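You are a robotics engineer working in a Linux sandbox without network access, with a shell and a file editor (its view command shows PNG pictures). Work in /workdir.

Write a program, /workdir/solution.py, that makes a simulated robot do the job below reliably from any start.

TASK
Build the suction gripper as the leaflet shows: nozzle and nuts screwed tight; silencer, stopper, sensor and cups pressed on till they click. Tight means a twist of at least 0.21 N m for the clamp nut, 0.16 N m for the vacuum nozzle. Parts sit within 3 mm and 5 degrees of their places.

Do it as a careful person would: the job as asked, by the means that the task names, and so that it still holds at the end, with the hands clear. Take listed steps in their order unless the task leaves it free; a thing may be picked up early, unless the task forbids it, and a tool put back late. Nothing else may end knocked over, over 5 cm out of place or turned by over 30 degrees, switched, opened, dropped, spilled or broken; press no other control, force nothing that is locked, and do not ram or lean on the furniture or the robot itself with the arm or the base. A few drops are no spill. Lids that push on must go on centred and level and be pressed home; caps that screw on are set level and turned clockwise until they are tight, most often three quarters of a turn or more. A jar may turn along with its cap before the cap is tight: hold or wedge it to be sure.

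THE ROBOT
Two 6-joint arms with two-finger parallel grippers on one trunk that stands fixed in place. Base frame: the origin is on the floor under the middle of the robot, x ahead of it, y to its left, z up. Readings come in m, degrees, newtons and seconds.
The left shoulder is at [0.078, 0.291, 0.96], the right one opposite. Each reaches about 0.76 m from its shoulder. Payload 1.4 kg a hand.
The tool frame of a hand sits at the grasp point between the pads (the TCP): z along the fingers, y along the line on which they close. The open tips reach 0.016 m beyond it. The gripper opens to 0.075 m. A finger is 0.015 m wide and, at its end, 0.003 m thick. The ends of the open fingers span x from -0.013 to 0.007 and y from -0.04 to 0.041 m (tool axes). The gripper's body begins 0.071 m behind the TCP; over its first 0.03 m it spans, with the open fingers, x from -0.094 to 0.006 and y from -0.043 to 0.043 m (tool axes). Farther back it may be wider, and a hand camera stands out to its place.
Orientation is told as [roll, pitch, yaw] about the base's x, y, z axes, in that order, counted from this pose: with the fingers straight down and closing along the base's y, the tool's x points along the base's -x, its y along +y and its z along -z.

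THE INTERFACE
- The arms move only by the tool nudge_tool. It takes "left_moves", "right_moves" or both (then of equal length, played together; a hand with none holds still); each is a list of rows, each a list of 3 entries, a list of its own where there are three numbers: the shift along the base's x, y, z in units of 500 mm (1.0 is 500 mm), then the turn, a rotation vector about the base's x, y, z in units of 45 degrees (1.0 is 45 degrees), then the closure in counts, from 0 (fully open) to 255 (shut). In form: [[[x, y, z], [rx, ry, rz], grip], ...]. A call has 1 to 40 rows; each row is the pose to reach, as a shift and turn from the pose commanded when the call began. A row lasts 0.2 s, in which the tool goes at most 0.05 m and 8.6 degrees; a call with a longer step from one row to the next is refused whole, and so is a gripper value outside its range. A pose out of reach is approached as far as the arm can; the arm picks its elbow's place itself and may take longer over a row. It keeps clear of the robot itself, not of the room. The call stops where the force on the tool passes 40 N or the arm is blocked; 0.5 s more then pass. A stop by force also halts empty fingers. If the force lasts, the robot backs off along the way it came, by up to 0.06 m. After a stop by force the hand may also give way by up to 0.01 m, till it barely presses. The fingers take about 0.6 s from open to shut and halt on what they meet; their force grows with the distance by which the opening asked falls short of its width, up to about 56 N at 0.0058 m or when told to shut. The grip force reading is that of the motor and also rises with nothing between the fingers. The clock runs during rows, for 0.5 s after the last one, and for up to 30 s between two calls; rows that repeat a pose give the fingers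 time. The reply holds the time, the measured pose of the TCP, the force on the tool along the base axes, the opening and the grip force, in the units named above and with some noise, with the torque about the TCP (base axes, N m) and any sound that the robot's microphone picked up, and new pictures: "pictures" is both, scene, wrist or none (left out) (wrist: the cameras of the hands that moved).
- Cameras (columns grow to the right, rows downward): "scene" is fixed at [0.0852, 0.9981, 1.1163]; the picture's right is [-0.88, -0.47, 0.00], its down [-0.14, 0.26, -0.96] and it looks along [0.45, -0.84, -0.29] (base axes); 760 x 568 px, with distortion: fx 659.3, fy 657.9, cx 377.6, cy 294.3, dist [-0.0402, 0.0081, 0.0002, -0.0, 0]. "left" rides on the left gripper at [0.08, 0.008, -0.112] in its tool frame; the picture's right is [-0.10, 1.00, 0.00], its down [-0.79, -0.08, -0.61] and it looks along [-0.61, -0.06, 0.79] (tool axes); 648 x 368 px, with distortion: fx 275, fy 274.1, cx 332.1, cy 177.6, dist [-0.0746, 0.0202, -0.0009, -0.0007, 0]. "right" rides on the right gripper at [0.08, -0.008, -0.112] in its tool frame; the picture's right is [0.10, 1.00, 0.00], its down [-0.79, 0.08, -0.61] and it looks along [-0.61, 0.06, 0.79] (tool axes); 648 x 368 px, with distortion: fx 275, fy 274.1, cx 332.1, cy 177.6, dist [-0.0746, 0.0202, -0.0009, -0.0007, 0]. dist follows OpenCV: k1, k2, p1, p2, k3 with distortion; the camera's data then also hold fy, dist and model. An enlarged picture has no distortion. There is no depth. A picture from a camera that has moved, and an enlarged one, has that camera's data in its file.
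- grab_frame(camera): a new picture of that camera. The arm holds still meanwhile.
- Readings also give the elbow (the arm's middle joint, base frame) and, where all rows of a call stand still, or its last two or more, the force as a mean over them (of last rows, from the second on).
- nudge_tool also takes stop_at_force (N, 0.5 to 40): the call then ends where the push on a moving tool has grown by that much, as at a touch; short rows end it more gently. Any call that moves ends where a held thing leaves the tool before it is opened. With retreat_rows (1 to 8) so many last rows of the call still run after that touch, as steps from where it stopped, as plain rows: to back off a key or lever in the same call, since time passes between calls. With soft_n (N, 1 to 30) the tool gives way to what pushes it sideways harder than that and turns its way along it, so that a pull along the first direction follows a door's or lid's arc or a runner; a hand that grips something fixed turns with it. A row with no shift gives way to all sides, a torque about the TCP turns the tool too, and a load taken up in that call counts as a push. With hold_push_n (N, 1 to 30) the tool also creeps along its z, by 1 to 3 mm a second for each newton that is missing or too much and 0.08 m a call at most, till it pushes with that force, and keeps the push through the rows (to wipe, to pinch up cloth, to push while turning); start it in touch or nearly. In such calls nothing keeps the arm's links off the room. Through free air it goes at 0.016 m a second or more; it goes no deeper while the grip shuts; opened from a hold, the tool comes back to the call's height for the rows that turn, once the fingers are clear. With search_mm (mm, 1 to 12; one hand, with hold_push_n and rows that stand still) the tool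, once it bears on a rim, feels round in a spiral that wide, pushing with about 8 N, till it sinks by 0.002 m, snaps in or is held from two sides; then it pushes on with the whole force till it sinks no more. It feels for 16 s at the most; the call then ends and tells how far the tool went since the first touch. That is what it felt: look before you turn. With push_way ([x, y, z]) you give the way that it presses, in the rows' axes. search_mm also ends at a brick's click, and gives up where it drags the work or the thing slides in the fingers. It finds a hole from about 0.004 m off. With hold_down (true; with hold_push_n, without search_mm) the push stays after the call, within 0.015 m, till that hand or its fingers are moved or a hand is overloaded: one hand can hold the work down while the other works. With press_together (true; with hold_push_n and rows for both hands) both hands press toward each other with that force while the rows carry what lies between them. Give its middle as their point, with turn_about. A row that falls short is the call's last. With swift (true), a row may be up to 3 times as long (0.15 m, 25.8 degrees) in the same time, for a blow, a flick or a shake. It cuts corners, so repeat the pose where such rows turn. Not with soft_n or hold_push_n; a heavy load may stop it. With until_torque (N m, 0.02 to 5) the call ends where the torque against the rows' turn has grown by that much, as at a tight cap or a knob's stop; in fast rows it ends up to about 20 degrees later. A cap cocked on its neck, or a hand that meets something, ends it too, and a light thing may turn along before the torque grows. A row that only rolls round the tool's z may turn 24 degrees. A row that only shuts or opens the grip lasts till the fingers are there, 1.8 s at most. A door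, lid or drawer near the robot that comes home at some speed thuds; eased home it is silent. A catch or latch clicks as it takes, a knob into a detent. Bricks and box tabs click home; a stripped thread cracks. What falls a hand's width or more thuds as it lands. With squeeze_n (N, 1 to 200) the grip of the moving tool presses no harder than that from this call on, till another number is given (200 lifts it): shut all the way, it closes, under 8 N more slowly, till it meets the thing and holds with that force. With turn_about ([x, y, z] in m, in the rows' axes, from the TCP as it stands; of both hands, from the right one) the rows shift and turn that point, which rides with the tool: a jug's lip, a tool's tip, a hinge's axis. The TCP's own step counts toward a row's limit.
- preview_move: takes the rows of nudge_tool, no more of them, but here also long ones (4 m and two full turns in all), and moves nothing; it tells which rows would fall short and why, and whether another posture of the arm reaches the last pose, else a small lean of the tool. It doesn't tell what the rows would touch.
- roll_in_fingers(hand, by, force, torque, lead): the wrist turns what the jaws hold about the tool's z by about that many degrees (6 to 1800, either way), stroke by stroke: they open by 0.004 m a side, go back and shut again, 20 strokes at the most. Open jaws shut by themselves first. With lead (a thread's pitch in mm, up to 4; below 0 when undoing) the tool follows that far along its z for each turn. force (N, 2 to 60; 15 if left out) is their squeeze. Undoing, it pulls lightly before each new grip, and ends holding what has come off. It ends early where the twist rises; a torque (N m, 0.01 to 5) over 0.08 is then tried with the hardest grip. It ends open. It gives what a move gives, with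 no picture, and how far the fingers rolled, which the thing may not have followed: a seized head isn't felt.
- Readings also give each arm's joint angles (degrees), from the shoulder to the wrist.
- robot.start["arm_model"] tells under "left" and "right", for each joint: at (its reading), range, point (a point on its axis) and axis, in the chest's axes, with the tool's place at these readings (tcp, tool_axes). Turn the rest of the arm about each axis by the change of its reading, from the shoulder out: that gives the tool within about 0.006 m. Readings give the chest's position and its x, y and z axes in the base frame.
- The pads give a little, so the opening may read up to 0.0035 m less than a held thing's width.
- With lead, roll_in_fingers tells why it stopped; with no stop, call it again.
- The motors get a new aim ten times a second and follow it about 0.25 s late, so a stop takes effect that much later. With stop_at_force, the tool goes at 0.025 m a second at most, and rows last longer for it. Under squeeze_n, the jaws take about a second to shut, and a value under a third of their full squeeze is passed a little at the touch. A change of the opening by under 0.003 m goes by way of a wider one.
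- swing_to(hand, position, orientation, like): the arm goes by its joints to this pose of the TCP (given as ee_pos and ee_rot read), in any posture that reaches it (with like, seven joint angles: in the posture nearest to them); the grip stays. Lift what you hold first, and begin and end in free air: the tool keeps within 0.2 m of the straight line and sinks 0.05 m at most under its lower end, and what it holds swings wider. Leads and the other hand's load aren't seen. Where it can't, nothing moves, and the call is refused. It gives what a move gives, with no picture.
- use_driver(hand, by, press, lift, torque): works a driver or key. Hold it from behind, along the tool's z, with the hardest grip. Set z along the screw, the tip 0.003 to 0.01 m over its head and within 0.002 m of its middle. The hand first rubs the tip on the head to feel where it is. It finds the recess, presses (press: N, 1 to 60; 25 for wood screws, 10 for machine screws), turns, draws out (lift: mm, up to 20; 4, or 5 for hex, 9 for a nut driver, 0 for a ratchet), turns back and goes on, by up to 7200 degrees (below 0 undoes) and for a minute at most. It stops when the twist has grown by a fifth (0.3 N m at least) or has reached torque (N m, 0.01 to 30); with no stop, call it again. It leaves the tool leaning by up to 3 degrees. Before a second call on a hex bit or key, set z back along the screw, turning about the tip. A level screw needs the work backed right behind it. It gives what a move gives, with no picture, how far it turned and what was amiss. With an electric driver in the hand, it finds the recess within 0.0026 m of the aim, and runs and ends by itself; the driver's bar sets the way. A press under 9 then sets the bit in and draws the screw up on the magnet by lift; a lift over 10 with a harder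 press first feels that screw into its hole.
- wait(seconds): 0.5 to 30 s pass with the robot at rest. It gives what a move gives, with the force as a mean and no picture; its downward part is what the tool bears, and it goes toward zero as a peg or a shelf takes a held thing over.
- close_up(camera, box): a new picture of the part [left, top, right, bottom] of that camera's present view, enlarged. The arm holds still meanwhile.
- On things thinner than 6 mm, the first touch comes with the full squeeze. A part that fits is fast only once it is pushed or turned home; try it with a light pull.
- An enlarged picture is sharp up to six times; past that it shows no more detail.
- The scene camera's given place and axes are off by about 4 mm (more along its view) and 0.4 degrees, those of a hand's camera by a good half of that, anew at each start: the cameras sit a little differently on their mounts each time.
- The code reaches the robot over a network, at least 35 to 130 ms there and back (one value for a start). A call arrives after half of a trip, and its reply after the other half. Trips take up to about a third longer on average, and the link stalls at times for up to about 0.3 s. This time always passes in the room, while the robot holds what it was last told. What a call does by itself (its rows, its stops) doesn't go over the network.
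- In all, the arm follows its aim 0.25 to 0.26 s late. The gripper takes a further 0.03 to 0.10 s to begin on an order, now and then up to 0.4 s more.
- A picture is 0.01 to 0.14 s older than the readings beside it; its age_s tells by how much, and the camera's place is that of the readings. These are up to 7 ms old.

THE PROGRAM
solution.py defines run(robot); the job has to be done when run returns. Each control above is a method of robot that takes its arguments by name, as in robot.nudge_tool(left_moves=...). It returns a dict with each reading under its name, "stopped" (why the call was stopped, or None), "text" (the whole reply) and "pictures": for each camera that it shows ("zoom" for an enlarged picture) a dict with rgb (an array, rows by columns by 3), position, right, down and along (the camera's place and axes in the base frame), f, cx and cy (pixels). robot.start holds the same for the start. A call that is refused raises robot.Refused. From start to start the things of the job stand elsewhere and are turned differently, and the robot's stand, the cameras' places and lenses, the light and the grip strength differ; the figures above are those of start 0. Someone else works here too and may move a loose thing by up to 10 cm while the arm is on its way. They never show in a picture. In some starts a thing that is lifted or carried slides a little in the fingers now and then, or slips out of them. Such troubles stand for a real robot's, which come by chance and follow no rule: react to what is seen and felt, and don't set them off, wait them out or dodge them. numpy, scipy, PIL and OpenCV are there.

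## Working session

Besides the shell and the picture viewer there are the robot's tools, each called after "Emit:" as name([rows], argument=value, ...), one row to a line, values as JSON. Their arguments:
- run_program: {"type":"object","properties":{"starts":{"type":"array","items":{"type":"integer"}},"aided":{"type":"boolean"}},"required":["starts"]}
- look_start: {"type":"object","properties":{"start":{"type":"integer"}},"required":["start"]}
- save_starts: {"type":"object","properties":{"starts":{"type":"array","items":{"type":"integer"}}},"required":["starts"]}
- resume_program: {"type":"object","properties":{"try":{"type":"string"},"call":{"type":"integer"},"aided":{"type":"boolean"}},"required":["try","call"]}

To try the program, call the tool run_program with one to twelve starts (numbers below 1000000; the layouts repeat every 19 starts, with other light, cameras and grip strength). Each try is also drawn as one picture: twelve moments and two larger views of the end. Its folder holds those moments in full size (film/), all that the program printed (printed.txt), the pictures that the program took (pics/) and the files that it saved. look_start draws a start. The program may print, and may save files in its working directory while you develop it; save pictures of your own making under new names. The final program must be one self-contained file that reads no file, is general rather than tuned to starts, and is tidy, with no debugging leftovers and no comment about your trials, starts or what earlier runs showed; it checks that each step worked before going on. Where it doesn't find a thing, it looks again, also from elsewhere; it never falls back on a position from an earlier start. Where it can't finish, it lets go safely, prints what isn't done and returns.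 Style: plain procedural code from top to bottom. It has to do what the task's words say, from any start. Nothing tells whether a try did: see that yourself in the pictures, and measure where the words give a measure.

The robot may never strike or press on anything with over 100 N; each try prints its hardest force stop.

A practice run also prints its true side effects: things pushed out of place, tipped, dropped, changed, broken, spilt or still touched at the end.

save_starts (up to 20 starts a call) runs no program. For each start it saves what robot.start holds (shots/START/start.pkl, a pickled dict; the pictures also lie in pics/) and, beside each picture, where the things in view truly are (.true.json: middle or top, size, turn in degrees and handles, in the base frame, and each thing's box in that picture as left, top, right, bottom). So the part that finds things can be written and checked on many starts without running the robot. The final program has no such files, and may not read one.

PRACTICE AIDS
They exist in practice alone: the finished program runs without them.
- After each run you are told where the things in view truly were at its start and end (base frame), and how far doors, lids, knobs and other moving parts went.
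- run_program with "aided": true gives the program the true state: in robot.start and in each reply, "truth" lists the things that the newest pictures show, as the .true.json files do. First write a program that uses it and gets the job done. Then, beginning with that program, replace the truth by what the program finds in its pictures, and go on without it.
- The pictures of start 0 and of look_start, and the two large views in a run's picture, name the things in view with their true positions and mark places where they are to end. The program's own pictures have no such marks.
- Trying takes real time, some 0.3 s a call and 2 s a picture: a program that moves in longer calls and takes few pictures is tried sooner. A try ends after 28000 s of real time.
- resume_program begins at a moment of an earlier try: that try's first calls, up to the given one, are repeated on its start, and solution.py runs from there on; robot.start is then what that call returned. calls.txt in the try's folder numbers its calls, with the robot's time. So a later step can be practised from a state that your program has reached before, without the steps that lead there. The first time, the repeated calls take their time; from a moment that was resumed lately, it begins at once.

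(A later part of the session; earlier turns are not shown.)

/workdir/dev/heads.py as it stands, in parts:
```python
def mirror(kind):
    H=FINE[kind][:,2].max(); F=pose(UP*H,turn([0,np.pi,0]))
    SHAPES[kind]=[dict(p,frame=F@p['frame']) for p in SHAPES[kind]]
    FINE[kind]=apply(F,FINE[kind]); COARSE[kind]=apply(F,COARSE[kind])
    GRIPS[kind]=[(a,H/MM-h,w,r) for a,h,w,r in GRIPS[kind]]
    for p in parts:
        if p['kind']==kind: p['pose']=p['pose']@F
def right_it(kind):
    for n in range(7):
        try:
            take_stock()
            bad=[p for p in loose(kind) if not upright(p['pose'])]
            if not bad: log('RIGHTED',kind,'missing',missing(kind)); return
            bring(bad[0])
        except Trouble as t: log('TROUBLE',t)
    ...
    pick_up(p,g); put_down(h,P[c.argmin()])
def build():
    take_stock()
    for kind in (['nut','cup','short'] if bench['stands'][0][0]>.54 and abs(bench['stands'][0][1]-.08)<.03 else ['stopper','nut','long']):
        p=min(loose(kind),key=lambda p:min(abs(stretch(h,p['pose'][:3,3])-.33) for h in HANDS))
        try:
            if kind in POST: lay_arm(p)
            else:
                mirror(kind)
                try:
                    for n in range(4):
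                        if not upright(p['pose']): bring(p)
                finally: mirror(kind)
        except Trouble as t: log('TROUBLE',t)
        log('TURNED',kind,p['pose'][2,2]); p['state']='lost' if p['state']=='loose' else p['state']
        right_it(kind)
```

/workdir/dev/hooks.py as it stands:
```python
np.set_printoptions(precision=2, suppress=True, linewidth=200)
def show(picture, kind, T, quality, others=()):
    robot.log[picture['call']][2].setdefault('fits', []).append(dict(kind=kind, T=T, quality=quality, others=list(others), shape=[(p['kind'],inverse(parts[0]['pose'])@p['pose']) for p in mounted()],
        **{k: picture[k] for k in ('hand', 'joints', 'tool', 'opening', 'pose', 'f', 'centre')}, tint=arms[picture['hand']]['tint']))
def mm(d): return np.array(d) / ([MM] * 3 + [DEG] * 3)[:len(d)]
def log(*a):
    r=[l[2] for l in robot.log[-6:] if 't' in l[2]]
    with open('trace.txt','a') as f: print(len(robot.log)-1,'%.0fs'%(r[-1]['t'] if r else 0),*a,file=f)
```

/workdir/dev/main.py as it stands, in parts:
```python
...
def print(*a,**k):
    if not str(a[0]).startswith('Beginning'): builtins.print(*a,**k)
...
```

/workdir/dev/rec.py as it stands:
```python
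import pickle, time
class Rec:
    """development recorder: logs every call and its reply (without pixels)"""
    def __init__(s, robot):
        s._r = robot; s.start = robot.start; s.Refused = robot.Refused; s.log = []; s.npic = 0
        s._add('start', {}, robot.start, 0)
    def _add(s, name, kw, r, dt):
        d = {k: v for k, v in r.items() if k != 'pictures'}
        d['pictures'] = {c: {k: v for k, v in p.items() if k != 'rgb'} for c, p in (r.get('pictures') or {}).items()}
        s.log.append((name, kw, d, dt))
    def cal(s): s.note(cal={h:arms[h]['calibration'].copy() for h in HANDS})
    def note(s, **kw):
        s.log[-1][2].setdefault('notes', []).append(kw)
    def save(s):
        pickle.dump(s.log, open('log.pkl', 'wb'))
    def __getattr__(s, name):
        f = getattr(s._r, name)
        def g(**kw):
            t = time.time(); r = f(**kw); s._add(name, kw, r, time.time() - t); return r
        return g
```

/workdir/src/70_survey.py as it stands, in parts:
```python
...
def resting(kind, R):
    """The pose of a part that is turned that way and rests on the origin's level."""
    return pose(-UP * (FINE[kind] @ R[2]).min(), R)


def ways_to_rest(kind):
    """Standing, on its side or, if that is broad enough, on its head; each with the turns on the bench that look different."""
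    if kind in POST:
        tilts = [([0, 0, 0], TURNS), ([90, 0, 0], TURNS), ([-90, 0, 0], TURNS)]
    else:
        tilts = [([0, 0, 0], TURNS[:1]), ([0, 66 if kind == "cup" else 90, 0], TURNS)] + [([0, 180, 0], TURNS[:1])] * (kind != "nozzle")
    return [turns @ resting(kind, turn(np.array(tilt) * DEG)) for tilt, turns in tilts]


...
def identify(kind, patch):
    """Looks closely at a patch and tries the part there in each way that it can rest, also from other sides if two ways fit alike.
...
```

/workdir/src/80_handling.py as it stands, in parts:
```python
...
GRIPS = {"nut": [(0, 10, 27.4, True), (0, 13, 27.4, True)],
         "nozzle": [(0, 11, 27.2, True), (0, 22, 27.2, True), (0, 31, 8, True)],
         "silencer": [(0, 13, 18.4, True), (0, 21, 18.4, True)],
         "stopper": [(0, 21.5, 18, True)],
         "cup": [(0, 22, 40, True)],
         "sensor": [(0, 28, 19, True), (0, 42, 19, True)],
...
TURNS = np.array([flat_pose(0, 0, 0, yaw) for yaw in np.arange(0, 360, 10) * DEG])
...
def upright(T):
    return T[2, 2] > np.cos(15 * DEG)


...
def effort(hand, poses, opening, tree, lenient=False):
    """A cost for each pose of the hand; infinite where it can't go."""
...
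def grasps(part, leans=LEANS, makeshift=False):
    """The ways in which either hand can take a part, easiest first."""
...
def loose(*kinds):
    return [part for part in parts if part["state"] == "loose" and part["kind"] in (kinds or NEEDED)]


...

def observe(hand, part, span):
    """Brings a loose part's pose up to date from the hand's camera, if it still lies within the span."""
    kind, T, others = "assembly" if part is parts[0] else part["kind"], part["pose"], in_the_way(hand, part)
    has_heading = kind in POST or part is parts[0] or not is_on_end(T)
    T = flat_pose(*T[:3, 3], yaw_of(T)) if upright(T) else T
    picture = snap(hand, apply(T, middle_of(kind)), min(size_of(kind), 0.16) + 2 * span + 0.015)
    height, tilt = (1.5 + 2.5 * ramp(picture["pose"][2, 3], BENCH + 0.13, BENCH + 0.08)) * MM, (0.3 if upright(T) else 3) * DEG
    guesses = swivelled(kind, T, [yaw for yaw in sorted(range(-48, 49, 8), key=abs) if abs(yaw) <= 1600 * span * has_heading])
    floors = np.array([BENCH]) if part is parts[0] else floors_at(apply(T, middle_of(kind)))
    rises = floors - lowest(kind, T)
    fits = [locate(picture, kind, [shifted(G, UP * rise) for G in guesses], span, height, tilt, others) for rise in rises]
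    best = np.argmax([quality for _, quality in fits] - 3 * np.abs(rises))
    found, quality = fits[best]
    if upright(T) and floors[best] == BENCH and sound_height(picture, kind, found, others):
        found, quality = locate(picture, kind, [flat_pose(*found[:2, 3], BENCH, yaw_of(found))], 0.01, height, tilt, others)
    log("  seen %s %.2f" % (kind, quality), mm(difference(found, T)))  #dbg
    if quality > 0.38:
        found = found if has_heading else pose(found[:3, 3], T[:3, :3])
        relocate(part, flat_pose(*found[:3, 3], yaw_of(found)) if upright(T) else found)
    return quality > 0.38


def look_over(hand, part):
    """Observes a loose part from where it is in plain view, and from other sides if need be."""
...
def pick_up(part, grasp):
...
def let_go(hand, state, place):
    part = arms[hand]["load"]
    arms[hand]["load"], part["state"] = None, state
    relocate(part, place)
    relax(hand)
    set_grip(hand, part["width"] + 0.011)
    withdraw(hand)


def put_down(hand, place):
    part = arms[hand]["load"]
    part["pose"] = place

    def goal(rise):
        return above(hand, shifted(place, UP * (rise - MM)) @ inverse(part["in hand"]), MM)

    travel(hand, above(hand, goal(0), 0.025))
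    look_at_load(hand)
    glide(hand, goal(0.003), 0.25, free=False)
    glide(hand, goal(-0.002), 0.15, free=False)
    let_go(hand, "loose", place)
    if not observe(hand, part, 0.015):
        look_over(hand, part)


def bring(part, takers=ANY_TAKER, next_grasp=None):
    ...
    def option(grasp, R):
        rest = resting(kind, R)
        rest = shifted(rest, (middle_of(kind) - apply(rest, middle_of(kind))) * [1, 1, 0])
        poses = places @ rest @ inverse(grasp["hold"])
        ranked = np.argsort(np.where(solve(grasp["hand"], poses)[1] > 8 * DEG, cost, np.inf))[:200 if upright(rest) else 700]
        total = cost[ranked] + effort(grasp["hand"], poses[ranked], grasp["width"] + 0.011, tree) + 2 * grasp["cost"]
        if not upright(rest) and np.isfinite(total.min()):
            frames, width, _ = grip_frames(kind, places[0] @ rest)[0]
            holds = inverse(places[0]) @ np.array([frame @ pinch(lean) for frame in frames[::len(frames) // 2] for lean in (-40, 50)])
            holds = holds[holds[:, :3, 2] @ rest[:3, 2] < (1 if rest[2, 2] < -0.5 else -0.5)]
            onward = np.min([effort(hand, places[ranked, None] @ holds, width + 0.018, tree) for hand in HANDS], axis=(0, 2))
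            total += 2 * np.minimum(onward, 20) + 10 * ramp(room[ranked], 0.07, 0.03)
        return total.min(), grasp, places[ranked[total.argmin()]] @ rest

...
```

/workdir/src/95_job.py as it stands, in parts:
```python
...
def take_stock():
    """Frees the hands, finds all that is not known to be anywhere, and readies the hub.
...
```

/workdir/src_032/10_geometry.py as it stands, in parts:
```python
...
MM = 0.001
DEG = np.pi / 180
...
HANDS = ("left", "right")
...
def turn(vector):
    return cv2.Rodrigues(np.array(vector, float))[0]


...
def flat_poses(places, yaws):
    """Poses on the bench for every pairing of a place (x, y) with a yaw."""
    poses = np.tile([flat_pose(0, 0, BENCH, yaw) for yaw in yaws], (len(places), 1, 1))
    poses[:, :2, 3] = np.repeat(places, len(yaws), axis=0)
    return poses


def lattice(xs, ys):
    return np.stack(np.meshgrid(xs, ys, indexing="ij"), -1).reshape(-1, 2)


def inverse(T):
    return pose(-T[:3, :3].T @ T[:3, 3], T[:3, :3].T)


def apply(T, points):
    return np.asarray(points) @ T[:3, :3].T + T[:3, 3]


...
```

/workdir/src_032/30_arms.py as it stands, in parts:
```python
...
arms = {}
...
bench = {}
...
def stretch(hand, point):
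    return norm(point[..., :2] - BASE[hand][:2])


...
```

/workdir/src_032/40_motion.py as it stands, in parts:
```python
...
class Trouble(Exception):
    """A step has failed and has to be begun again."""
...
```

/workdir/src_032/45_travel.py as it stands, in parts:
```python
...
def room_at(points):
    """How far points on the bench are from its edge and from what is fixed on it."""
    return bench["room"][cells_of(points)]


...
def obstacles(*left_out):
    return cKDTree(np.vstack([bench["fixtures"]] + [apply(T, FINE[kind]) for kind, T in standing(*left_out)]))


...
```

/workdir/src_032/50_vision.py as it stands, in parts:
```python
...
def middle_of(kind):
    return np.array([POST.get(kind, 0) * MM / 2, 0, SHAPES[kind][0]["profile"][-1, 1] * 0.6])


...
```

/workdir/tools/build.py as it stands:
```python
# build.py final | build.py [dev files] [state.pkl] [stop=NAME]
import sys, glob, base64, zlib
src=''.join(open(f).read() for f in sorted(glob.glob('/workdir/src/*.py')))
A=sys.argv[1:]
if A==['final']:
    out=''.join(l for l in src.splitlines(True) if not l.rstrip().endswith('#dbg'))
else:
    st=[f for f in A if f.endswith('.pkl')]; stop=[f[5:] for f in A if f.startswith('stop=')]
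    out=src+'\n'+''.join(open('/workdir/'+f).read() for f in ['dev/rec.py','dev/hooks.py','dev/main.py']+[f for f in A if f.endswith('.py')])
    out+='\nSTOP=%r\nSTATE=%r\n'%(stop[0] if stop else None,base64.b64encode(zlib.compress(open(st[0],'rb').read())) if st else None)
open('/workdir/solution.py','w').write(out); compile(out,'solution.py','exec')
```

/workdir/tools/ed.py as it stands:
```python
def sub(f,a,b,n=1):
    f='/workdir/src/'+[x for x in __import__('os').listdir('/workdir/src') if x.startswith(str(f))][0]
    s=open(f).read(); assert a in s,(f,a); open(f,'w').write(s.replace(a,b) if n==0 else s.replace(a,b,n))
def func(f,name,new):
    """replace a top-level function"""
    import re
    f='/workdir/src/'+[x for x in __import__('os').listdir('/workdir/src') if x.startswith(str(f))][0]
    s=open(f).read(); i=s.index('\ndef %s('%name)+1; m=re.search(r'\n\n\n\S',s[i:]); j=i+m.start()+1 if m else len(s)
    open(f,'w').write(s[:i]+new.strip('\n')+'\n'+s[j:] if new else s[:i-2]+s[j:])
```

```bash
cd /workdir && for s in 78 79; do echo "-- $s"; grep -v "sounded\|patches\|stand \[" runs/033_start$s/trace.txt | awk '/checkpoint survey/{f=1} f' | grep -v "seen .* 0\.[6-9]\|assembly\|in hand 0\.[6-9]\|width" | cut -c1-150; done
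```

```text
-- 78
117 270s == checkpoint survey
117 270s bring nut to [0.34 0.32] yaw 40 tilt 0 cost 2.6
117 270s pick nut [0.39 0.06 0.74] {'hand': 'left', 'lean': 0, 'rank': 0} 0.6
136 315s pick hub [0.55 0.08 0.74] {'hand': 'left', 'lean': None, 'rank': None} -18.7
154 353s   slid 11 [ 5.   -0.53  0.12  0.    0.    0.7 ]
154 353s pick hub [0.41 0.12 0.74] {'hand': 'left', 'lean': None, 'rank': None} -20.8
170 383s   slid 11 [ 1.79 -5.48  0.29  0.    0.    3.63]
170 383s bring nut to [0.35 0.51] yaw 40 tilt 90 cost 15.1
170 383s pick nut [0.42 0.27 0.75] {'hand': 'left', 'lean': 46, 'rank': 0} 5.2
189 446s bring nut to [0.36 0.47] yaw 180 tilt 91 cost 6.0
189 446s pick nut [0.37 0.49 0.75] {'hand': 'left', 'lean': 0, 'rank': 0.0} 1.4
209 492s bring nut to [0.36 0.41] yaw 160 tilt 92 cost 4.8
209 492s pick nut [0.36 0.47 0.75] {'hand': 'left', 'lean': 0, 'rank': 0.0} 0.9
212 500s   seen nut 0.55 [-0.13  0.28  0.08 -1.38  0.2  -1.25]
228 526s bring nut to [0.36 0.45] yaw 160 tilt 94 cost 4.6
228 526s pick nut [0.36 0.41 0.75] {'hand': 'left', 'lean': 0, 'rank': 0.0} 0.7
231 536s   seen nut 0.57 [ -0.75  -0.55   0.17  -0.55   0.52 -15.65]
245 561s   seen nut 0.58 [ -0.9    2.5   -0.07  -1.23   0.11 -13.06]
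245 561s TURNED nut 0.09000973414255548
254 577s   try nut [0.36 0.46 0.75] 0.91  
254 577s RIGHTED nut missing 0
254 577s bring cup to [ 0.38 -0.42] yaw -0 tilt 90 cost 15.0
254 577s pick cup [ 0.34 -0.17  0.77] {'hand': 'right', 'lean': -36, 'rank': 0} 5.1
274 632s bring cup to [ 0.38 -0.42] yaw 0 tilt 93 cost 5.4
274 632s pick cup [ 0.37 -0.44  0.76] {'hand': 'right', 'lean': 0, 'rank': 0.0} 1.1
288 664s   seen cup 0.20 [ 1.26  7.98  0.56  1.85 -0.07 -0.55]
309 708s   seen cup 0.26 [-4.99 -9.95  0.48  0.42  0.03  7.44]
311 713s   seen cup 0.31 [ -0.68  -0.31  -0.54   0.54  -0.12 -28.45]
313 717s   seen cup 0.33 [-5.54 -7.32 -0.15  5.78  0.35  4.08]
316 724s bring cup to [ 0.38 -0.42] yaw 0 tilt 91 cost 5.4
316 724s pick cup [ 0.38 -0.44  0.76] {'hand': 'right', 'lean': 0, 'rank': 0.0} 1.1
322 739s   seen cup 0.32 [ -2.28  11.1    1.21   2.04  -0.27 -15.71]
333 763s   seen cup 0.31 [ -2.64  11.54   1.25  -0.39   0.06 -14.1 ]
335 767s   seen cup 0.35 [-1.69  4.37  1.1   4.71  0.21  4.57]
351 801s   seen cup 0.29 [ 4.56 -8.16  0.38  1.67  0.04  1.51]
353 805s   seen cup 0.36 [  7.09  -2.34  -0.29   0.49  -0.16 -36.41]
355 809s   seen cup 0.35 [ 4.5  -4.91 -0.04  5.97 -0.04 -1.67]
358 816s bring cup to [ 0.38 -0.42] yaw -0 tilt 91 cost 5.7
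358 816s pick cup [ 0.38 -0.43  0.76] {'hand': 'right', 'lean': 0, 'rank': 0.0} 1.3
366 837s   seen cup 0.35 [-0.56  3.5   1.11  3.09 -0.15  7.59]
373 853s   seen cup 0.20 [ 1.15  7.03  0.38  2.67 -0.32  0.03]
377 862s   seen cup 0.36 [-0.69  4.05  0.22  3.18 -0.3   1.64]
395 899s   seen cup 0.26 [-0.91 -9.2   0.59  0.56 -0.   -0.37]
397 904s   seen cup 0.35 [  3.21  -2.81   0.22  -1.56   0.48 -37.1 ]
399 908s   seen cup 0.33 [-1.8  -4.44 -0.1   4.11 -0.11 -2.03]
402 914s TURNED cup 0.0627066447560463
411 932s   try cup [ 0.38 -0.44  0.76] 0.84 tilt 63 
411 932s bring cup to [ 0.4  -0.46] yaw -20 tilt 0 cost 7.3
411 932s pick cup [ 0.38 -0.46  0.75] {'hand': 'right', 'lean': -10, 'rank': 0} 3.3
429 968s RIGHTED cup missing 0
429 968s bring short to [0.38 0.4 ] yaw 0 tilt 0 cost 9.2
429 968s pick short [0.53 0.29 0.74] {'hand': 'left', 'lean': 7, 'rank': 0} 1.4
448 1012s lay 0.6000192557839917 1.1657630413632012
448 1012s pick short [0.38 0.4  0.74] {'hand': 'left', 'lean': None, 'rank': None} 0.0
467 1048s TURNED short 0.005492679163212306
481 1085s   try short [0.43 0.55 0.75] 0.83 tilt 91 [[0.37 0.86 0.86]
 [0.32 0.84 0.84]
 [0.3  0.8  0.8 ]]
481 1085s bring short to [0.34 0.54] yaw 40 tilt 0 cost 15.8
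481 1085s pick short [0.42 0.58 0.75] {'hand': 'left', 'lean': 44, 'rank': 2} 7.0
501 1127s RIGHTED short missing 0
503 1135s end ['nozzle', 'long', 'long', 'short', 'short', 'nut', 'nut', 'nut', 'nut', 'silencer', 'stopper', 'sensor', 'cup', 'cup', 'cup', 'cup']
-- 79
116 263s == checkpoint survey
116 263s pick hub [ 0.44 -0.05  0.74] {'hand': 'right', 'lean': None, 'rank': None} -20.8
133 298s   slid 11 [ 7.13  1.31  0.29  0.    0.   -4.45]
133 298s bring stopper to [ 0.35 -0.59] yaw -50 tilt 90 cost 16.2
133 298s pick stopper [ 0.68 -0.35  0.76] {'hand': 'right', 'lean': 48, 'rank': 0} 5.4
151 340s bring stopper to [ 0.32 -0.47] yaw -100 tilt 92 cost 6.3
151 340s pick stopper [ 0.35 -0.59  0.75] {'hand': 'right', 'lean': 0, 'rank': 0.0} 1.5
171 383s bring stopper to [ 0.29 -0.52] yaw 0 tilt 90 cost 5.4
171 383s pick stopper [ 0.32 -0.47  0.75] {'hand': 'right', 'lean': 0, 'rank': 0.0} 1.1
189 417s bring stopper to [ 0.32 -0.49] yaw -100 tilt 92 cost 5.1
189 417s pick stopper [ 0.29 -0.53  0.75] {'hand': 'right', 'lean': 0, 'rank': 0.0} 1.0
206 450s TURNED stopper 0.0023061071662483184
216 469s   try stopper [ 0.32 -0.5   0.76] 0.82 tilt 91 
216 469s bring stopper to [ 0.3  -0.46] yaw 80 tilt 0 cost 16.1
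216 469s pick stopper [ 0.32 -0.51  0.75] {'hand': 'right', 'lean': 44, 'rank': 0} 7.5
228 492s   in hand 0.59 [ 0.11  0.32 -0.11 -0.    0.61 -0.  ]
235 503s RIGHTED stopper missing 0
235 503s bring nut to [0.35 0.45] yaw 40 tilt 90 cost 15.5
235 503s pick nut [0.28 0.03 0.75] {'hand': 'left', 'lean': 46, 'rank': 0} 5.2
254 570s   seen nut 0.36 [  8.65 -14.08   0.21  -0.42  -0.5   18.5 ]
257 576s bring nut to [0.39 0.46] yaw -60 tilt 89 cost 3.7
257 576s pick nut [0.37 0.43 0.75] {'hand': 'left', 'lean': 0, 'rank': 0.0} 0.9
262 588s TROUBLE the nut lies differently than planned
262 588s TURNED nut -0.05333541722071234
273 608s   try nut [0.37 0.42 0.75] 0.91  
273 608s RIGHTED nut missing 0
273 608s bring long to [0.3  0.48] yaw 20 tilt 0 cost 6.2
273 608s pick long [0.47 0.31 0.74] {'hand': 'left', 'lean': 0, 'rank': 0} 0.6
291 644s lay 0.6008693362229679 1.133936799084796
291 644s pick long [0.3  0.48 0.74] {'hand': 'left', 'lean': None, 'rank': None} 0.0
309 679s TURNED long 0.014237679149143976
323 714s   try long [0.54 0.43 0.75] 0.76 tilt 91 [[0.35 0.82 0.82]
 [0.31 0.74 0.74]
 [0.29 0.72 0.72]]
323 714s bring long to [0.44 0.38] yaw 20 tilt 0 cost 16.1
323 714s pick long [0.54 0.48 0.75] {'hand': 'left', 'lean': 44, 'rank': 2} 7.0
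340 749s RIGHTED long missing 0
341 754s end ['nozzle', 'long', 'long', 'short', 'short', 'nut', 'nut', 'nut', 'nut', 'silencer', 'stopper', 'sensor', 'cup', 'cup', 'cup', 'cup']
```

```bash
cd /workdir && cat > /tmp/e.py <<'E'
exec(open('tools/ed.py').read())
sub('80','def observe(hand, part, span):','def observe(hand, part, span, enough=0.38):')
sub('80','''    if quality > 0.38:
        found = found''','''    if quality > enough:
        found = found''')
sub('80','    return quality > 0.38\n','    return quality > enough\n')
sub('80','''    part = arms[hand]["load"]
    part["pose"] = place

''','''    """Sets the load on the bench and sees how it has come to rest."""
    part = arms[hand]["load"]
    stood, part["pose"] = upright(part["pose"]), place

''')
sub('80','''    if not observe(hand, part, 0.015):
        look_over(hand, part)
''','''    if not (stood and observe(hand, part, 0.015, 0.55)):
        part["state"] = "lost"
        T, quality = identify(part["kind"], apply(place, middle_of(part["kind"])))
        if quality < 0.5:
            raise Trouble("the %s is not where it was put" % part["kind"])
        part.update(pose=T, state="loose")
''')
E
python3 /tmp/e.py; cat > /tmp/q.py <<'E'
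exec(open('/workdir/tools/env.py').read())
L=load_log('033_start78')
for f in L[481][2]['fits']: print(round(f['quality'],3), f['T'][:3].round(3).tolist())
E
python3 /tmp/q.py; sed -n '/^def search/,$p' src/50_vision.py
```

```text
0.296 [[0.5, 0.866, 0.0, 0.41], [-0.866, 0.5, 0.0, 0.578], [0.0, -0.0, 1.0, 0.74]]
0.852 [[0.504, 0.005, -0.864, 0.42], [-0.864, -0.027, -0.503, 0.583], [-0.026, 1.0, -0.009, 0.752]]
0.852 [[0.504, 0.005, -0.864, 0.42], [-0.864, -0.027, -0.503, 0.583], [-0.026, 1.0, -0.009, 0.752]]
def search(picture, kind, guesses, span, others=()):
    """Slides each guess across the picture by up to the span (m), at its own height; the best matches come first."""
    shrink = int(np.clip(round((2.0 if kind == "assembly" else 0.9) * MM / pixel_size(picture, guesses[0])), 1, 6))
    image, tone = (cv2.resize(picture[key], None, fx=1 / shrink, fy=1 / shrink, interpolation=cv2.INTER_AREA) for key in ("image", "tone"))
    gx, gy = cv2.Sobel(image, -1, 1, 0) / 8, cv2.Sobel(image, -1, 0, 1) / 8
    xx, xy, yy = (gx * gx).sum(2), (gx * gy).sum(2), (gy * gy).sum(2)
    m = int(min(span / pixel_size(picture, guesses[0]) / shrink, 70)) + 1
    maps, fits, found = {}, {}, []
    for T in guesses:
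        _, uv, normals, colours = visible_edges(picture, kind, T, others)
        every = len(uv) // 250 + 1
        cells = np.rint((uv + 0.5) / shrink - 0.5).astype(int)
        headings = np.rint(np.arctan2(normals[:, 1], normals[:, 0]) * 10 / np.pi).astype(int) % 20
        total = np.zeros((2 * m + 1, 2 * m + 1), np.float32)
        for (x, y), heading, colour in zip(cells[::every], headings[::every], colours[::every]):
            if (heading, colour) not in maps:
                c, s = np.cos(heading * np.pi / 10), np.sin(heading * np.pi / 10)
                if colour not in fits:
                    fits[colour] = likeness(tone, colour).astype(np.float32)
                within = cv2.warpAffine(fits[colour], np.array([[1, 0, 1.5 * c], [0, 1, 1.5 * s]]), tone.shape[1::-1])
                edge = ((c * c * xx + 2 * c * s * xy + s * s * yy) / (xx + yy + 10)) ** 2
                maps[heading, colour] = np.pad((edge * (0.3 + 0.7 * within)).astype(np.float32), (m, m + 2))
            total += maps[heading, colour][y:y + 2 * m + 1, x:x + 2 * m + 1]
        y, x = np.unravel_index(total.argmax(), total.shape)
        middle = T[:3, 3] if kind == "fingers" else apply(T, middle_of(kind))
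        moved = on_ray(picture, project(picture, middle) + np.array([x - m, y - m]) * shrink, middle, span)
        found.append((total.max() / (len(cells[::every]) + 15), shifted(T, moved - middle)))
    return [T for _, T in sorted(found, key=lambda item: -item[0])]


def on_ray(picture, uv, near, span):
    """The likeliest point on the ray through a pixel, for a thing at about the height of a given point and within a span of it."""
    ray = picture["pose"][:3, :3] @ np.r_[(uv - picture["centre"]) / picture["f"], 1]
    eye, weighed = picture["pose"][:3, 3], ray / np.array([span, span, 2.5 * MM]) ** 2
    return eye + ray * (weighed @ (near - eye)) / (weighed @ ray)


def right_way_round(picture, kind, T):
    """An arm's two ends have the same outline, so its brass post has to tell them apart."""
    def brass(T):
        uv = project(picture, apply(T, np.array([[[POST[kind], y, z] for y in (-3, 0, 3) for z in range(18, 31, 3)]]) * MM))
        return (likeness(sample(picture["tone"], uv), "brass") * in_frame(picture, uv)).mean()

    turned = T @ flat_pose(POST[kind] * MM, 0, 0, np.pi)
    return turned if brass(turned) > brass(T) + 0.3 else T


def swivelled(kind, T, yaws):
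    """A part's pose turned about the upright through its middle by each of these angles (degrees)."""
    middle = pose(middle_of(kind))
    return [nudged(T @ middle, np.r_[0, 0, 0, UP * yaw * DEG]) @ inverse(middle) for yaw in yaws]


def locate(picture, kind, guesses, span, height=2 * MM, tilt=1 * DEG, others=(), tries=2):
    """The pose, near one of the guesses, of a part that rests at about their height and tilt, and how well it fits."""
    spread = [0.02, 0.02, height, tilt, tilt, 10 * DEG]
    starts = search(picture, kind, guesses, span, others)[:tries] + guesses[:1]
    starts = [right_way_round(picture, kind, T) if kind in POST else T for T in starts]
    if len(guesses) > 1 and span > 0.012:
        starts += search(picture, kind, [G for T in starts[:2] for G in swivelled(kind, T, (-5, -2.5, 2.5, 5))], 0.008, others)[:2]
    fitted = [refine(picture, kind, T, T, spread, others=others, slack=2.5 * MM) for T in starts]
    show(picture, kind, *max(fitted, key=lambda item: item[1]), others)  #dbg
    return max(fitted, key=lambda item: item[1])
```

```bash
cd /workdir && cat > /tmp/e.py <<'E'
exec(open('tools/ed.py').read())
sub('70',', ([90, 0, 0], TURNS), ([-90, 0, 0], TURNS)]',', ([90, 0, 0], TURNS)]')
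s=open('dev/heads.py').read()
s=s.replace("    GRIPS[kind]=[(a,H/MM-h,w,r) for a,h,w,r in GRIPS[kind]]\n","    GRIPS[kind],ALT[kind]=ALT[kind],GRIPS[kind]; MIR[kind]=None if MIR.get(kind) is not None else F\n")
s='''ALT={'nut':[(0,9,27.4,True)],'stopper':[(0,11,18,True)],'cup':[(0,11.5,32,True),(0,22,18,True)],'silencer':[(0,16,18.4,True)]}; MIR={}
_ways=ways_to_rest
def ways_to_rest(kind): return [w@MIR[kind] if MIR.get(kind) is not None else w for w in _ways(kind)]
'''+s.replace("['nut','cup','short']","['cup','nut']").replace("['stopper','nut','long']","['stopper','silencer','nut']")
open('dev/heads.py','w').write(s)
E
python3 /tmp/e.py; python3 tools/build.py dev/heads.py
```

```text
(no output)
```

Emit:
run_program(starts=[78,79])

```text
start 78: the program ran to its end; ended at 454 s after 189 calls; force stops 0; side effects: none; picture: runs/034_start78/film.png
truly, at the start (base frame, m): hub plate middle [0.555, 0.071, 0.759], turned 166.0 degrees; long arm middle [0.508, 0.214, 0.76], turned -1.0 degrees; long arm middle [0.547, 0.409, 0.76], turned 97.0 degrees; short arm middle [0.665, 0.3, 0.76], turned 85.0 degrees; short arm middle [0.561, 0.276, 0.76], turned -25.0 degrees; clamp nut middle [0.42, 0.27, 0.747], turned -26.0 degrees; suction cup middle [0.657, -0.086, 0.753], turned -92.0 degrees; clamp nut middle [0.443, 0.329, 0.747], turned -67.0 degrees; suction cup middle [0.679, -0.204, 0.753], turned -135.0 degrees; clamp nut middle [0.395, 0.061, 0.747], turned 101.0 degrees; suction cup middle [0.34, -0.176, 0.753], turned 169.0 degrees; clamp nut middle [0.505, -0.088, 0.747], turned -75.0 degrees; suction cup middle [0.492, -0.359, 0.753], turned 85.0 degrees; vacuum nozzle middle [0.383, -0.048, 0.757], turned -162.0 degrees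; silencer middle [0.507, -0.292, 0.752], turned 167.0 degrees; sheet sensor middle [0.483, -0.204, 0.769], turned 128.0 degrees
truly, at the end (base frame, m): hub plate middle [0.416, 0.114, 0.759], turned 167.0 degrees; long arm middle [0.41, 0.415, 0.76], turned 20.0 degrees; long arm middle [0.547, 0.409, 0.76], turned 97.0 degrees; short arm middle [0.665, 0.3, 0.76], turned 85.0 degrees; short arm middle [0.561, 0.276, 0.76], turned -25.0 degrees; clamp nut middle [0.42, 0.27, 0.747], turned -26.0 degrees; suction cup middle [0.657, -0.086, 0.753], turned -92.0 degrees; clamp nut middle [0.443, 0.329, 0.747], turned -67.0 degrees; suction cup middle [0.679, -0.204, 0.753], turned -135.0 degrees; clamp nut middle [0.345, 0.317, 0.747], turned 138.0 degrees; suction cup middle [0.384, -0.384, 0.754], turned -16.0 degrees; clamp nut middle [0.505, -0.088, 0.747], turned -75.0 degrees; suction cup middle [0.492, -0.359, 0.753], turned 85.0 degrees; vacuum nozzle middle [0.383, -0.048, 0.757], turned -162.0 degrees; silencer middle [0.507, -0.292, 0.752], turned 167.0 degrees; sheet sensor middle [0.483, -0.204, 0.769], turned 128.0 degrees
CRASH ^^^^^^^^^^^^^^^^^^
ValueError: zero-size array to reduction operation minimum which has no identity

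troubles 0

start 79: the program ran to its end; ended at 766 s after 367 calls; force stops 0; side effects: none; picture: runs/034_start79/film.png
truly, at the start (base frame, m): hub plate middle [0.437, -0.034, 0.759], turned -110.0 degrees; long arm middle [0.608, 0.114, 0.76], turned 106.0 degrees; long arm middle [0.509, 0.321, 0.76], turned 13.0 degrees; short arm middle [0.464, 0.203, 0.76], turned 58.0 degrees; short arm middle [0.3, 0.316, 0.76], turned 15.0 degrees; clamp nut middle [0.295, 0.18, 0.747], turned 59.0 degrees; suction cup middle [0.467, -0.421, 0.753], turned 137.0 degrees; clamp nut middle [0.467, -0.197, 0.747], turned 173.0 degrees; suction cup middle [0.604, -0.548, 0.753], turned -129.0 degrees; clamp nut middle [0.264, -0.155, 0.747], turned -110.0 degrees; suction cup middle [0.604, -0.102, 0.753], turned -79.0 degrees; clamp nut middle [0.283, 0.033, 0.747], turned 98.0 degrees; suction cup middle [0.33, -0.317, 0.753], turned -104.0 degrees; vacuum nozzle middle [0.268, -0.3, 0.757], turned 86.0 degrees; silencer middle [0.631, -0.285, 0.752], turned 147.0 degrees; sheet sensor middle [0.575, -0.012, 0.769], turned -79.0 degrees
truly, at the end (base frame, m): hub plate middle [0.38, -0.013, 0.759], turned -96.0 degrees; long arm middle [0.608, 0.114, 0.76], turned 106.0 degrees; long arm middle [0.509, 0.321, 0.76], turned 13.0 degrees; short arm middle [0.464, 0.203, 0.76], turned 58.0 degrees; short arm middle [0.3, 0.316, 0.76], turned 15.0 degrees; clamp nut middle [0.295, 0.18, 0.747], turned 59.0 degrees; suction cup middle [0.467, -0.421, 0.753], turned 137.0 degrees; clamp nut middle [0.47, -0.193, 0.747], turned 173.0 degrees; suction cup middle [0.604, -0.548, 0.753], turned -129.0 degrees; clamp nut middle [0.264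, -0.155, 0.747], turned -110.0 degrees; suction cup middle [0.604, -0.102, 0.753], turned -79.0 degrees; clamp nut middle [0.258, 0.119, 0.747], turned 100.0 degrees; suction cup middle [0.33, -0.317, 0.753], turned -104.0 degrees; vacuum nozzle middle [0.268, -0.3, 0.757], turned 86.0 degrees; silencer middle [0.463, -0.294, 0.752], turned 127.0 degrees; sheet sensor middle [0.575, -0.012, 0.769], turned -79.0 degrees
Not done: nozzle, long, long, short, short, nut, nut, nut, nut, silencer, stopper, sensor, cup, cup, cup, cup
troubles 3
```

```bash
cd /workdir && for s in 78 79; do echo "-- $s"; grep -v "sounded\|patches\|stand \[" runs/034_start$s/trace.txt | awk '/checkpoint survey/{f=1} f' | grep -v "seen .* 0\.[6-9]\|assembly\|in hand 0\.[6-9]\|width\|hub\|slid" | sed "s/'hand': //; s/, 'rank'.*//" | cut -c1-150; done
```

```text
-- 78
109 252s == checkpoint survey
109 252s bring nut to [0.34 0.32] yaw 40 tilt 0 cost 2.6
109 252s pick nut [0.39 0.06 0.74] {'left', 'lean': 0
148 339s bring long to [0.36 0.4 ] yaw 20 tilt 0 cost 2.4
148 339s pick long [0.46 0.22 0.74] {'left', 'lean': 0
164 373s bring cup to [ 0.38 -0.36] yaw 10 tilt 90 cost 14.8
164 373s pick cup [ 0.34 -0.17  0.77] {'right', 'lean': -36
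189 454s   try cup [ 0.38 -0.38  0.76] 0.56 tilt 119 
189 454s Traceback (most recent call last):
  File "solution.py", line 2130, in run
    try: _run(robot)
         ~~~~^^^^^^^
  File "solution.py", line 2069, in run
    build()
    ~~~~~^^
  File "solution.py", line 2176, in build
    if not upright(p['pose']): bring(p)
                               ~~~~~^^^
  File "solution.py", line 1520, in bring
    total, grasp, place = min((option(*move) for move in stage), key=lambda item: item[0], default=(np.inf, None, None))
                          ~~~^^^^^^^^^^^^^^^^^^^^^^^^^^^^^^^^^^^^^^^^^^^^^^^^^^^^^^^^^^^^^^^^^^^^^^^^^^^^^^^^^^^^^^^^^^^
  File "solution.py", line 1520, in <genexpr>
    total, grasp, place = min((option(*move) for move in stage), key=lambda item: item[0], default=(np.inf, None, None))
                               ~~~~~~^^^^^^^
  File "solution.py", line 1507, in option
    return _wrapreduction(a, np.minimum, 'min', axis, None, out,
                          keepdims=keepdims, initial=initial, where=where)
    return ufunc.reduce(obj, axis, dtype, out, **passkwargs)
           ~~~~~~~~~~~~^^^^^^^^^^^^^^^^^^^^^^^^^^^^^^^^^^^^^
ValueError: zero-size array to reduction operation minimum which has no identity

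189 454s end ['nozzle', 'long', 'long', 'short', 'short', 'nut', 'nut', 'nut', 'nut', 'silencer', 'stopper', 'sensor', 'cup', 'cup', 'cup', 'cup']
-- 79
116 267s == checkpoint survey
133 304s bring stopper to [ 0.33 -0.57] yaw 150 tilt 90 cost 16.8
133 304s pick stopper [ 0.68 -0.35  0.76] {'right', 'lean': 48
155 355s   try stopper [ 0.32 -0.58  0.75] 0.88 tilt 90 
155 355s bring stopper to [ 0.32 -0.56] yaw 140 tilt 0 cost 10.1
155 355s pick stopper [ 0.33 -0.56  0.75] {'right', 'lean': -36
175 390s   in hand 0.52 [ 0.5   0.26 -0.    0.05 -2.3  -0.27]
183 404s   try stopper [ 0.32 -0.56  0.75] 0.94  
183 404s TURNED stopper -0.9999368085654069
192 422s   try stopper [ 0.32 -0.56  0.76] 0.87 tilt 179 
192 422s bring stopper to [ 0.31 -0.55] yaw -29 tilt 90 cost 15.5
192 422s pick stopper [ 0.32 -0.56  0.76] {'right', 'lean': 50
212 465s   try stopper [ 0.3  -0.56  0.75] 0.88 tilt 89 
212 465s bring stopper to [ 0.32 -0.56] yaw -40 tilt 0 cost 10.1
212 465s pick stopper [ 0.31 -0.55  0.75] {'right', 'lean': -36
240 513s   try stopper [ 0.32 -0.56  0.75] 0.92  
240 513s RIGHTED stopper missing 0
240 513s bring silencer to [ 0.37 -0.19] yaw 50 tilt 90 cost 18.8
240 513s pick silencer [ 0.63 -0.29  0.76] {'right', 'lean': 54
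259 556s   try silencer [ 0.36 -0.18  0.75] 0.74 tilt 84 
259 556s bring silencer to [0.38 0.26] yaw 80 tilt 0 cost 12.1
259 556s pick silencer [ 0.37 -0.19  0.75] {'left', 'lean': 40
266 575s   seen silencer 0.40 [ 3.21 -4.66 -4.73  3.56  3.85 -3.97]
266 575s TROUBLE the silencer lies differently than planned
266 575s TURNED silencer -0.19350964230630774
280 605s   try silencer [ 0.36 -0.18  0.75] 0.78 tilt 96 
280 605s bring silencer to [ 0.46 -0.3 ] yaw -20 tilt 0 cost 17.2
280 605s pick silencer [ 0.36 -0.18  0.75] {'right', 'lean': -40
306 646s TROUBLE the right arm does not come to its place
308 650s bring silencer to [ 0.46 -0.3 ] yaw -20 tilt 0 cost 19.3
308 650s pick silencer [ 0.35 -0.17  0.75] {'right', 'lean': -40
335 691s   in hand 0.55 [-0.9   0.2   0.15 -0.01  0.51  0.05]
343 706s   try silencer [ 0.46 -0.3   0.76] 0.84  
343 706s RIGHTED silencer missing 0
343 706s bring nut to [0.32 0.41] yaw -10 tilt 90 cost 14.0
343 706s pick nut [0.28 0.03 0.75] {'left', 'lean': -36
350 731s   seen nut 0.07 [ 3.22 -6.35  0.01  0.    0.   -0.  ]
352 735s   seen nut 0.12 [33.46 -9.82  0.14 -0.13  0.15  0.01]
354 739s   seen nut 0.14 [34.08 12.   -0.01 -0.18  0.07  0.  ]
357 745s   seen nut 0.20 [34.51 10.17  0.11 -0.08  0.03  0.  ]
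357 745s TROUBLE the nut is no longer where it was
357 745s TURNED nut 0.9999953439404397
366 761s   try nut [0.26 0.11 0.75] 0.91  
366 761s RIGHTED nut missing 0
367 766s end ['nozzle', 'long', 'long', 'short', 'short', 'nut', 'nut', 'nut', 'nut', 'silencer', 'stopper', 'sensor', 'cup', 'cup', 'cup', 'cup']
```

```bash
cd /workdir && cat > /tmp/e.py <<'E'
exec(open('tools/ed.py').read())
sub('80','for hand in HANDS], axis=(0, 2))','for hand in HANDS], axis=(0, 2), initial=20)')
sub('80','2 * np.minimum(onward, 20) +','2 * onward +')
s=open('dev/heads.py').read()
s=s[:s.index('def build():')]+'''
def tip(p,ang):
    k=p['kind']; tree=obstacles(p)
    P=flat_poses(lattice(np.arange(.26,.6,.03),np.arange(-.6,.6,.03)),np.arange(0,360,15)*DEG)
    P=P[np.minimum(cKDTree(np.vstack([tree.data[::5,:2],bench['reserved']])).query(P[:,:2,3])[0],room_at(P[:,:3,3]))>.06]
    best=(np.inf,)
    for g in grasps(p):
        for w in (1,-1):
            Q=P@resting(k,turn(g['hold'][1,:3]*w*ang*DEG)); H=Q@inverse(g['hold'])
            if H[0,2,2]>-.3: continue
            c=effort(g['hand'],H,g['width']+.011,tree)+g['cost']+20*np.abs(stretch(g['hand'],Q[:,:3,3])-.33)
            if c.min()<best[0]: best=(c.min(),g,Q[c.argmin()])
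    log('tip',k,ang,best[0])
    if len(best)>1: pick_up(p,best[1]); p['pose']=best[2]; put_down(best[1]['hand'],best[2])
def build():
    take_stock()
    for kind in ['cup','nut']:
        p=min(loose(kind),key=lambda p:min(abs(stretch(h,p['pose'][:3,3])-.33) for h in HANDS))
        G=GRIPS[kind]
        try:
            GRIPS[kind]=[(0,6,27.4,True)] if kind=='nut' else [(0,14.5,32,True),(0,6,18,True)]
            tip(p,70 if kind=='cup' else 92); tip(p,158)
        except Trouble as t: log('TROUBLE',t)
        GRIPS[kind]=G
        log('TURNED',kind,p['pose'][2,2]); p['state']='lost' if p['state']=='loose' else p['state']
        right_it(kind)
'''
open('dev/heads.py','w').write(s)
E
python3 /tmp/e.py; python3 tools/build.py dev/heads.py
```

```text
(no output)
```

Emit:
run_program(starts=[78])

```text
start 78: the program ran to its end; ended at 535 s after 245 calls; force stops 0; side effects: none; picture: runs/035_start78/film.png
truly, at the start (base frame, m): hub plate middle [0.555, 0.071, 0.759], turned 166.0 degrees; long arm middle [0.508, 0.214, 0.76], turned -1.0 degrees; long arm middle [0.547, 0.409, 0.76], turned 97.0 degrees; short arm middle [0.665, 0.3, 0.76], turned 85.0 degrees; short arm middle [0.561, 0.276, 0.76], turned -25.0 degrees; clamp nut middle [0.42, 0.27, 0.747], turned -26.0 degrees; suction cup middle [0.657, -0.086, 0.753], turned -92.0 degrees; clamp nut middle [0.443, 0.329, 0.747], turned -67.0 degrees; suction cup middle [0.679, -0.204, 0.753], turned -135.0 degrees; clamp nut middle [0.395, 0.061, 0.747], turned 101.0 degrees; suction cup middle [0.34, -0.176, 0.753], turned 169.0 degrees; clamp nut middle [0.505, -0.088, 0.747], turned -75.0 degrees; suction cup middle [0.492, -0.359, 0.753], turned 85.0 degrees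; vacuum nozzle middle [0.383, -0.048, 0.757], turned -162.0 degrees; silencer middle [0.507, -0.292, 0.752], turned 167.0 degrees; sheet sensor middle [0.483, -0.204, 0.769], turned 128.0 degrees
truly, at the end (base frame, m): hub plate middle [0.416, 0.134, 0.759], turned 167.0 degrees; long arm middle [0.408, 0.416, 0.76], turned 20.0 degrees; long arm middle [0.547, 0.409, 0.76], turned 97.0 degrees; short arm middle [0.665, 0.3, 0.76], turned 85.0 degrees; short arm middle [0.561, 0.276, 0.76], turned -25.0 degrees; clamp nut middle [0.364, 0.471, 0.747], turned 141.0 degrees; suction cup middle [0.657, -0.086, 0.753], turned -92.0 degrees; clamp nut middle [0.443, 0.329, 0.747], turned -67.0 degrees; suction cup middle [0.679, -0.204, 0.753], turned -135.0 degrees; clamp nut middle [0.344, 0.318, 0.747], turned 142.0 degrees; suction cup middle [0.36, -0.402, 0.753], turned 61.0 degrees; clamp nut middle [0.505, -0.088, 0.747], turned -75.0 degrees; suction cup middle [0.492, -0.359, 0.753], turned 85.0 degrees; silencer middle [0.507, -0.292, 0.752], turned 167.0 degrees; sheet sensor middle [0.483, -0.204, 0.769], turned 128.0 degrees; blanking stopper middle [0.537, -0.246, 0.752], turned -116.0 degrees
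Not done: nozzle, long, long, short, short, nut, nut, nut, nut, silencer, stopper, sensor, cup, cup, cup, cup
troubles 0
```

```bash
cd /workdir && for s in 78; do echo "-- $s"; grep -v "sounded\|patches\|stand \[" runs/035_start$s/trace.txt | awk '/ tip /{f=1} f' | grep -v "seen .* 0\.[6-9]\|assembly\|in hand 0\.[6-9]\|width\|hub\|slid" | sed "s/'hand': //; s/, 'rank'.*//" | cut -c1-150; done
```

```text
-- 78
167 359s tip cup 70 3.6690258292544256
167 359s pick cup [ 0.34 -0.18  0.74] {'right', 'lean': -20
188 413s   try cup [ 0.37 -0.39  0.76] 0.75 tilt 62 
188 413s tip cup 158 inf
188 413s TURNED cup 0.47674733837090577
197 432s   try cup [ 0.36 -0.4   0.76] 0.82 tilt 63 
197 432s bring cup to [ 0.36 -0.4 ] yaw 100 tilt 0 cost 6.7
197 432s pick cup [ 0.38 -0.39  0.75] {'right', 'lean': 21
215 470s   try cup [ 0.36 -0.4   0.76] 0.95  
215 470s RIGHTED cup missing 0
215 470s tip nut 92 6.6489350891296946
215 470s pick nut [0.42 0.27 0.74] {'left', 'lean': 48
235 512s   try nut [0.35 0.49 0.75] 0.91  
235 512s tip nut 158 inf
235 512s TURNED nut 0.9999976972631642
244 531s   try nut [0.36 0.48 0.75] 0.90  
244 531s RIGHTED nut missing 0
245 535s end ['nozzle', 'long', 'long', 'short', 'short', 'nut', 'nut', 'nut', 'nut', 'silencer', 'stopper', 'sensor', 'cup', 'cup', 'cup', 'cup']
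```

```bash
cd /workdir && sed -i "s/for kind in \['cup','nut'\]:/for kind in ['cup']:/; s/tip(p,158)/GRIPS[kind]=G+GRIPS[kind]; tip(p,140)/" dev/heads.py && python3 tools/build.py dev/heads.py
```

```text
(no output)
```

Emit:
run_program(starts=[78])

```text
start 78: the program ran to its end; ended at 638 s after 277 calls; force stops 0; side effects: none; picture: runs/036_start78/film.png
truly, at the start (base frame, m): hub plate middle [0.555, 0.071, 0.759], turned 166.0 degrees; long arm middle [0.508, 0.214, 0.76], turned -1.0 degrees; long arm middle [0.547, 0.409, 0.76], turned 97.0 degrees; short arm middle [0.665, 0.3, 0.76], turned 85.0 degrees; short arm middle [0.561, 0.276, 0.76], turned -25.0 degrees; clamp nut middle [0.42, 0.27, 0.747], turned -26.0 degrees; suction cup middle [0.657, -0.086, 0.753], turned -92.0 degrees; clamp nut middle [0.443, 0.329, 0.747], turned -67.0 degrees; suction cup middle [0.679, -0.204, 0.753], turned -135.0 degrees; clamp nut middle [0.395, 0.061, 0.747], turned 101.0 degrees; suction cup middle [0.34, -0.176, 0.753], turned 169.0 degrees; clamp nut middle [0.505, -0.088, 0.747], turned -75.0 degrees; suction cup middle [0.492, -0.359, 0.753], turned 85.0 degrees; vacuum nozzle middle [0.383, -0.048, 0.757], turned -162.0 degrees; silencer middle [0.507, -0.292, 0.752], turned 167.0 degrees; sheet sensor middle [0.483, -0.204, 0.769], turned 128.0 degrees
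truly, at the end (base frame, m): hub plate middle [0.416, 0.133, 0.759], turned 167.0 degrees; long arm middle [0.409, 0.412, 0.76], turned 19.0 degrees; long arm middle [0.547, 0.409, 0.76], turned 97.0 degrees; short arm middle [0.665, 0.3, 0.76], turned 85.0 degrees; short arm middle [0.561, 0.276, 0.76], turned -25.0 degrees; clamp nut middle [0.42, 0.27, 0.747], turned -26.0 degrees; suction cup middle [0.657, -0.086, 0.753], turned -92.0 degrees; clamp nut middle [0.443, 0.329, 0.747], turned -67.0 degrees; suction cup middle [0.679, -0.204, 0.753], turned -135.0 degrees; clamp nut middle [0.344, 0.299, 0.747], turned 138.0 degrees; suction cup middle [0.401, -0.441, 0.753], turned 99.0 degrees; clamp nut middle [0.505, -0.088, 0.747], turned -75.0 degrees; suction cup middle [0.492, -0.359, 0.753], turned 85.0 degrees; silencer middle [0.507, -0.292, 0.752], turned 167.0 degrees; sheet sensor middle [0.483, -0.204, 0.769], turned 128.0 degrees; blanking stopper middle [0.537, -0.246, 0.752], turned -116.0 degrees
Not done: nozzle, long, long, short, short, nut, nut, nut, nut, silencer, stopper, sensor, cup, cup, cup, cup
troubles 0
```

```bash
cd /workdir && for s in 78; do echo "-- $s"; grep -v "sounded\|patches\|stand \[" runs/036_start$s/trace.txt | awk '/ tip /{f=1} f' | grep -v "seen .* 0\.[6-9]\|assembly\|in hand 0\.[6-9]\|hub\|slid" | sed "s/'hand': //; s/, 'rank'.*//" | cut -c1-150; done
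```

```text
-- 78
184 424s tip cup 70 3.6719418503802483
184 424s pick cup [ 0.34 -0.17  0.74] {'right', 'lean': -20
193 460s   width 37.5 [-0.31  0.46 -0.21 -0.26  0.08  0.03]
204 481s   try cup [ 0.37 -0.39  0.76] 0.75 tilt 62 
204 481s tip cup 140 4.889625948639799
204 481s pick cup [ 0.38 -0.39  0.75] {'right', 'lean': -20
211 495s   width 30.0 [-0.08  0.11 -0.91  0.21  0.1   0.14]
222 517s   try cup [ 0.37 -0.38  0.76] 0.88 tilt 179 
222 517s TURNED cup -0.9998149943922784
231 536s   try cup [ 0.37 -0.37  0.76] 0.79 tilt 178 
231 536s bring cup to [ 0.38 -0.36] yaw -172 tilt 90 cost 13.0
231 536s pick cup [ 0.37 -0.37  0.77] {'right', 'lean': -36
241 561s   width 37.2 [-0.39 -0.2  -0.77  0.33  0.12 -0.36]
252 583s   try cup [ 0.38 -0.38  0.76] 0.84 tilt 63 
252 583s bring cup to [ 0.4  -0.44] yaw -20 tilt 0 cost 4.9
252 583s pick cup [ 0.38 -0.36  0.75] {'right', 'lean': -10
260 599s   width 38.7 [-0.4  -0.51  0.    0.25 -0.12 -0.33]
276 632s   try cup [ 0.4  -0.44  0.76] 0.95  [[0.95 0.9  0.18]
 [0.95 0.9  0.18]
 [0.95 0.39 0.19]]
276 632s RIGHTED cup missing 0
277 638s end ['nozzle', 'long', 'long', 'short', 'short', 'nut', 'nut', 'nut', 'nut', 'silencer', 'stopper', 'sensor', 'cup', 'cup', 'cup', 'cup']
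```

```bash
cd /workdir && grep -n "class Trouble" -A3 src/*.py; python3 tools/build.py; cp -r src src_037
```

```text
src/40_motion.py:5:class Trouble(Exception):
src/40_motion.py-6-    """A step has failed and has to be begun again."""
src/40_motion.py-7-
src/40_motion.py-8-
```

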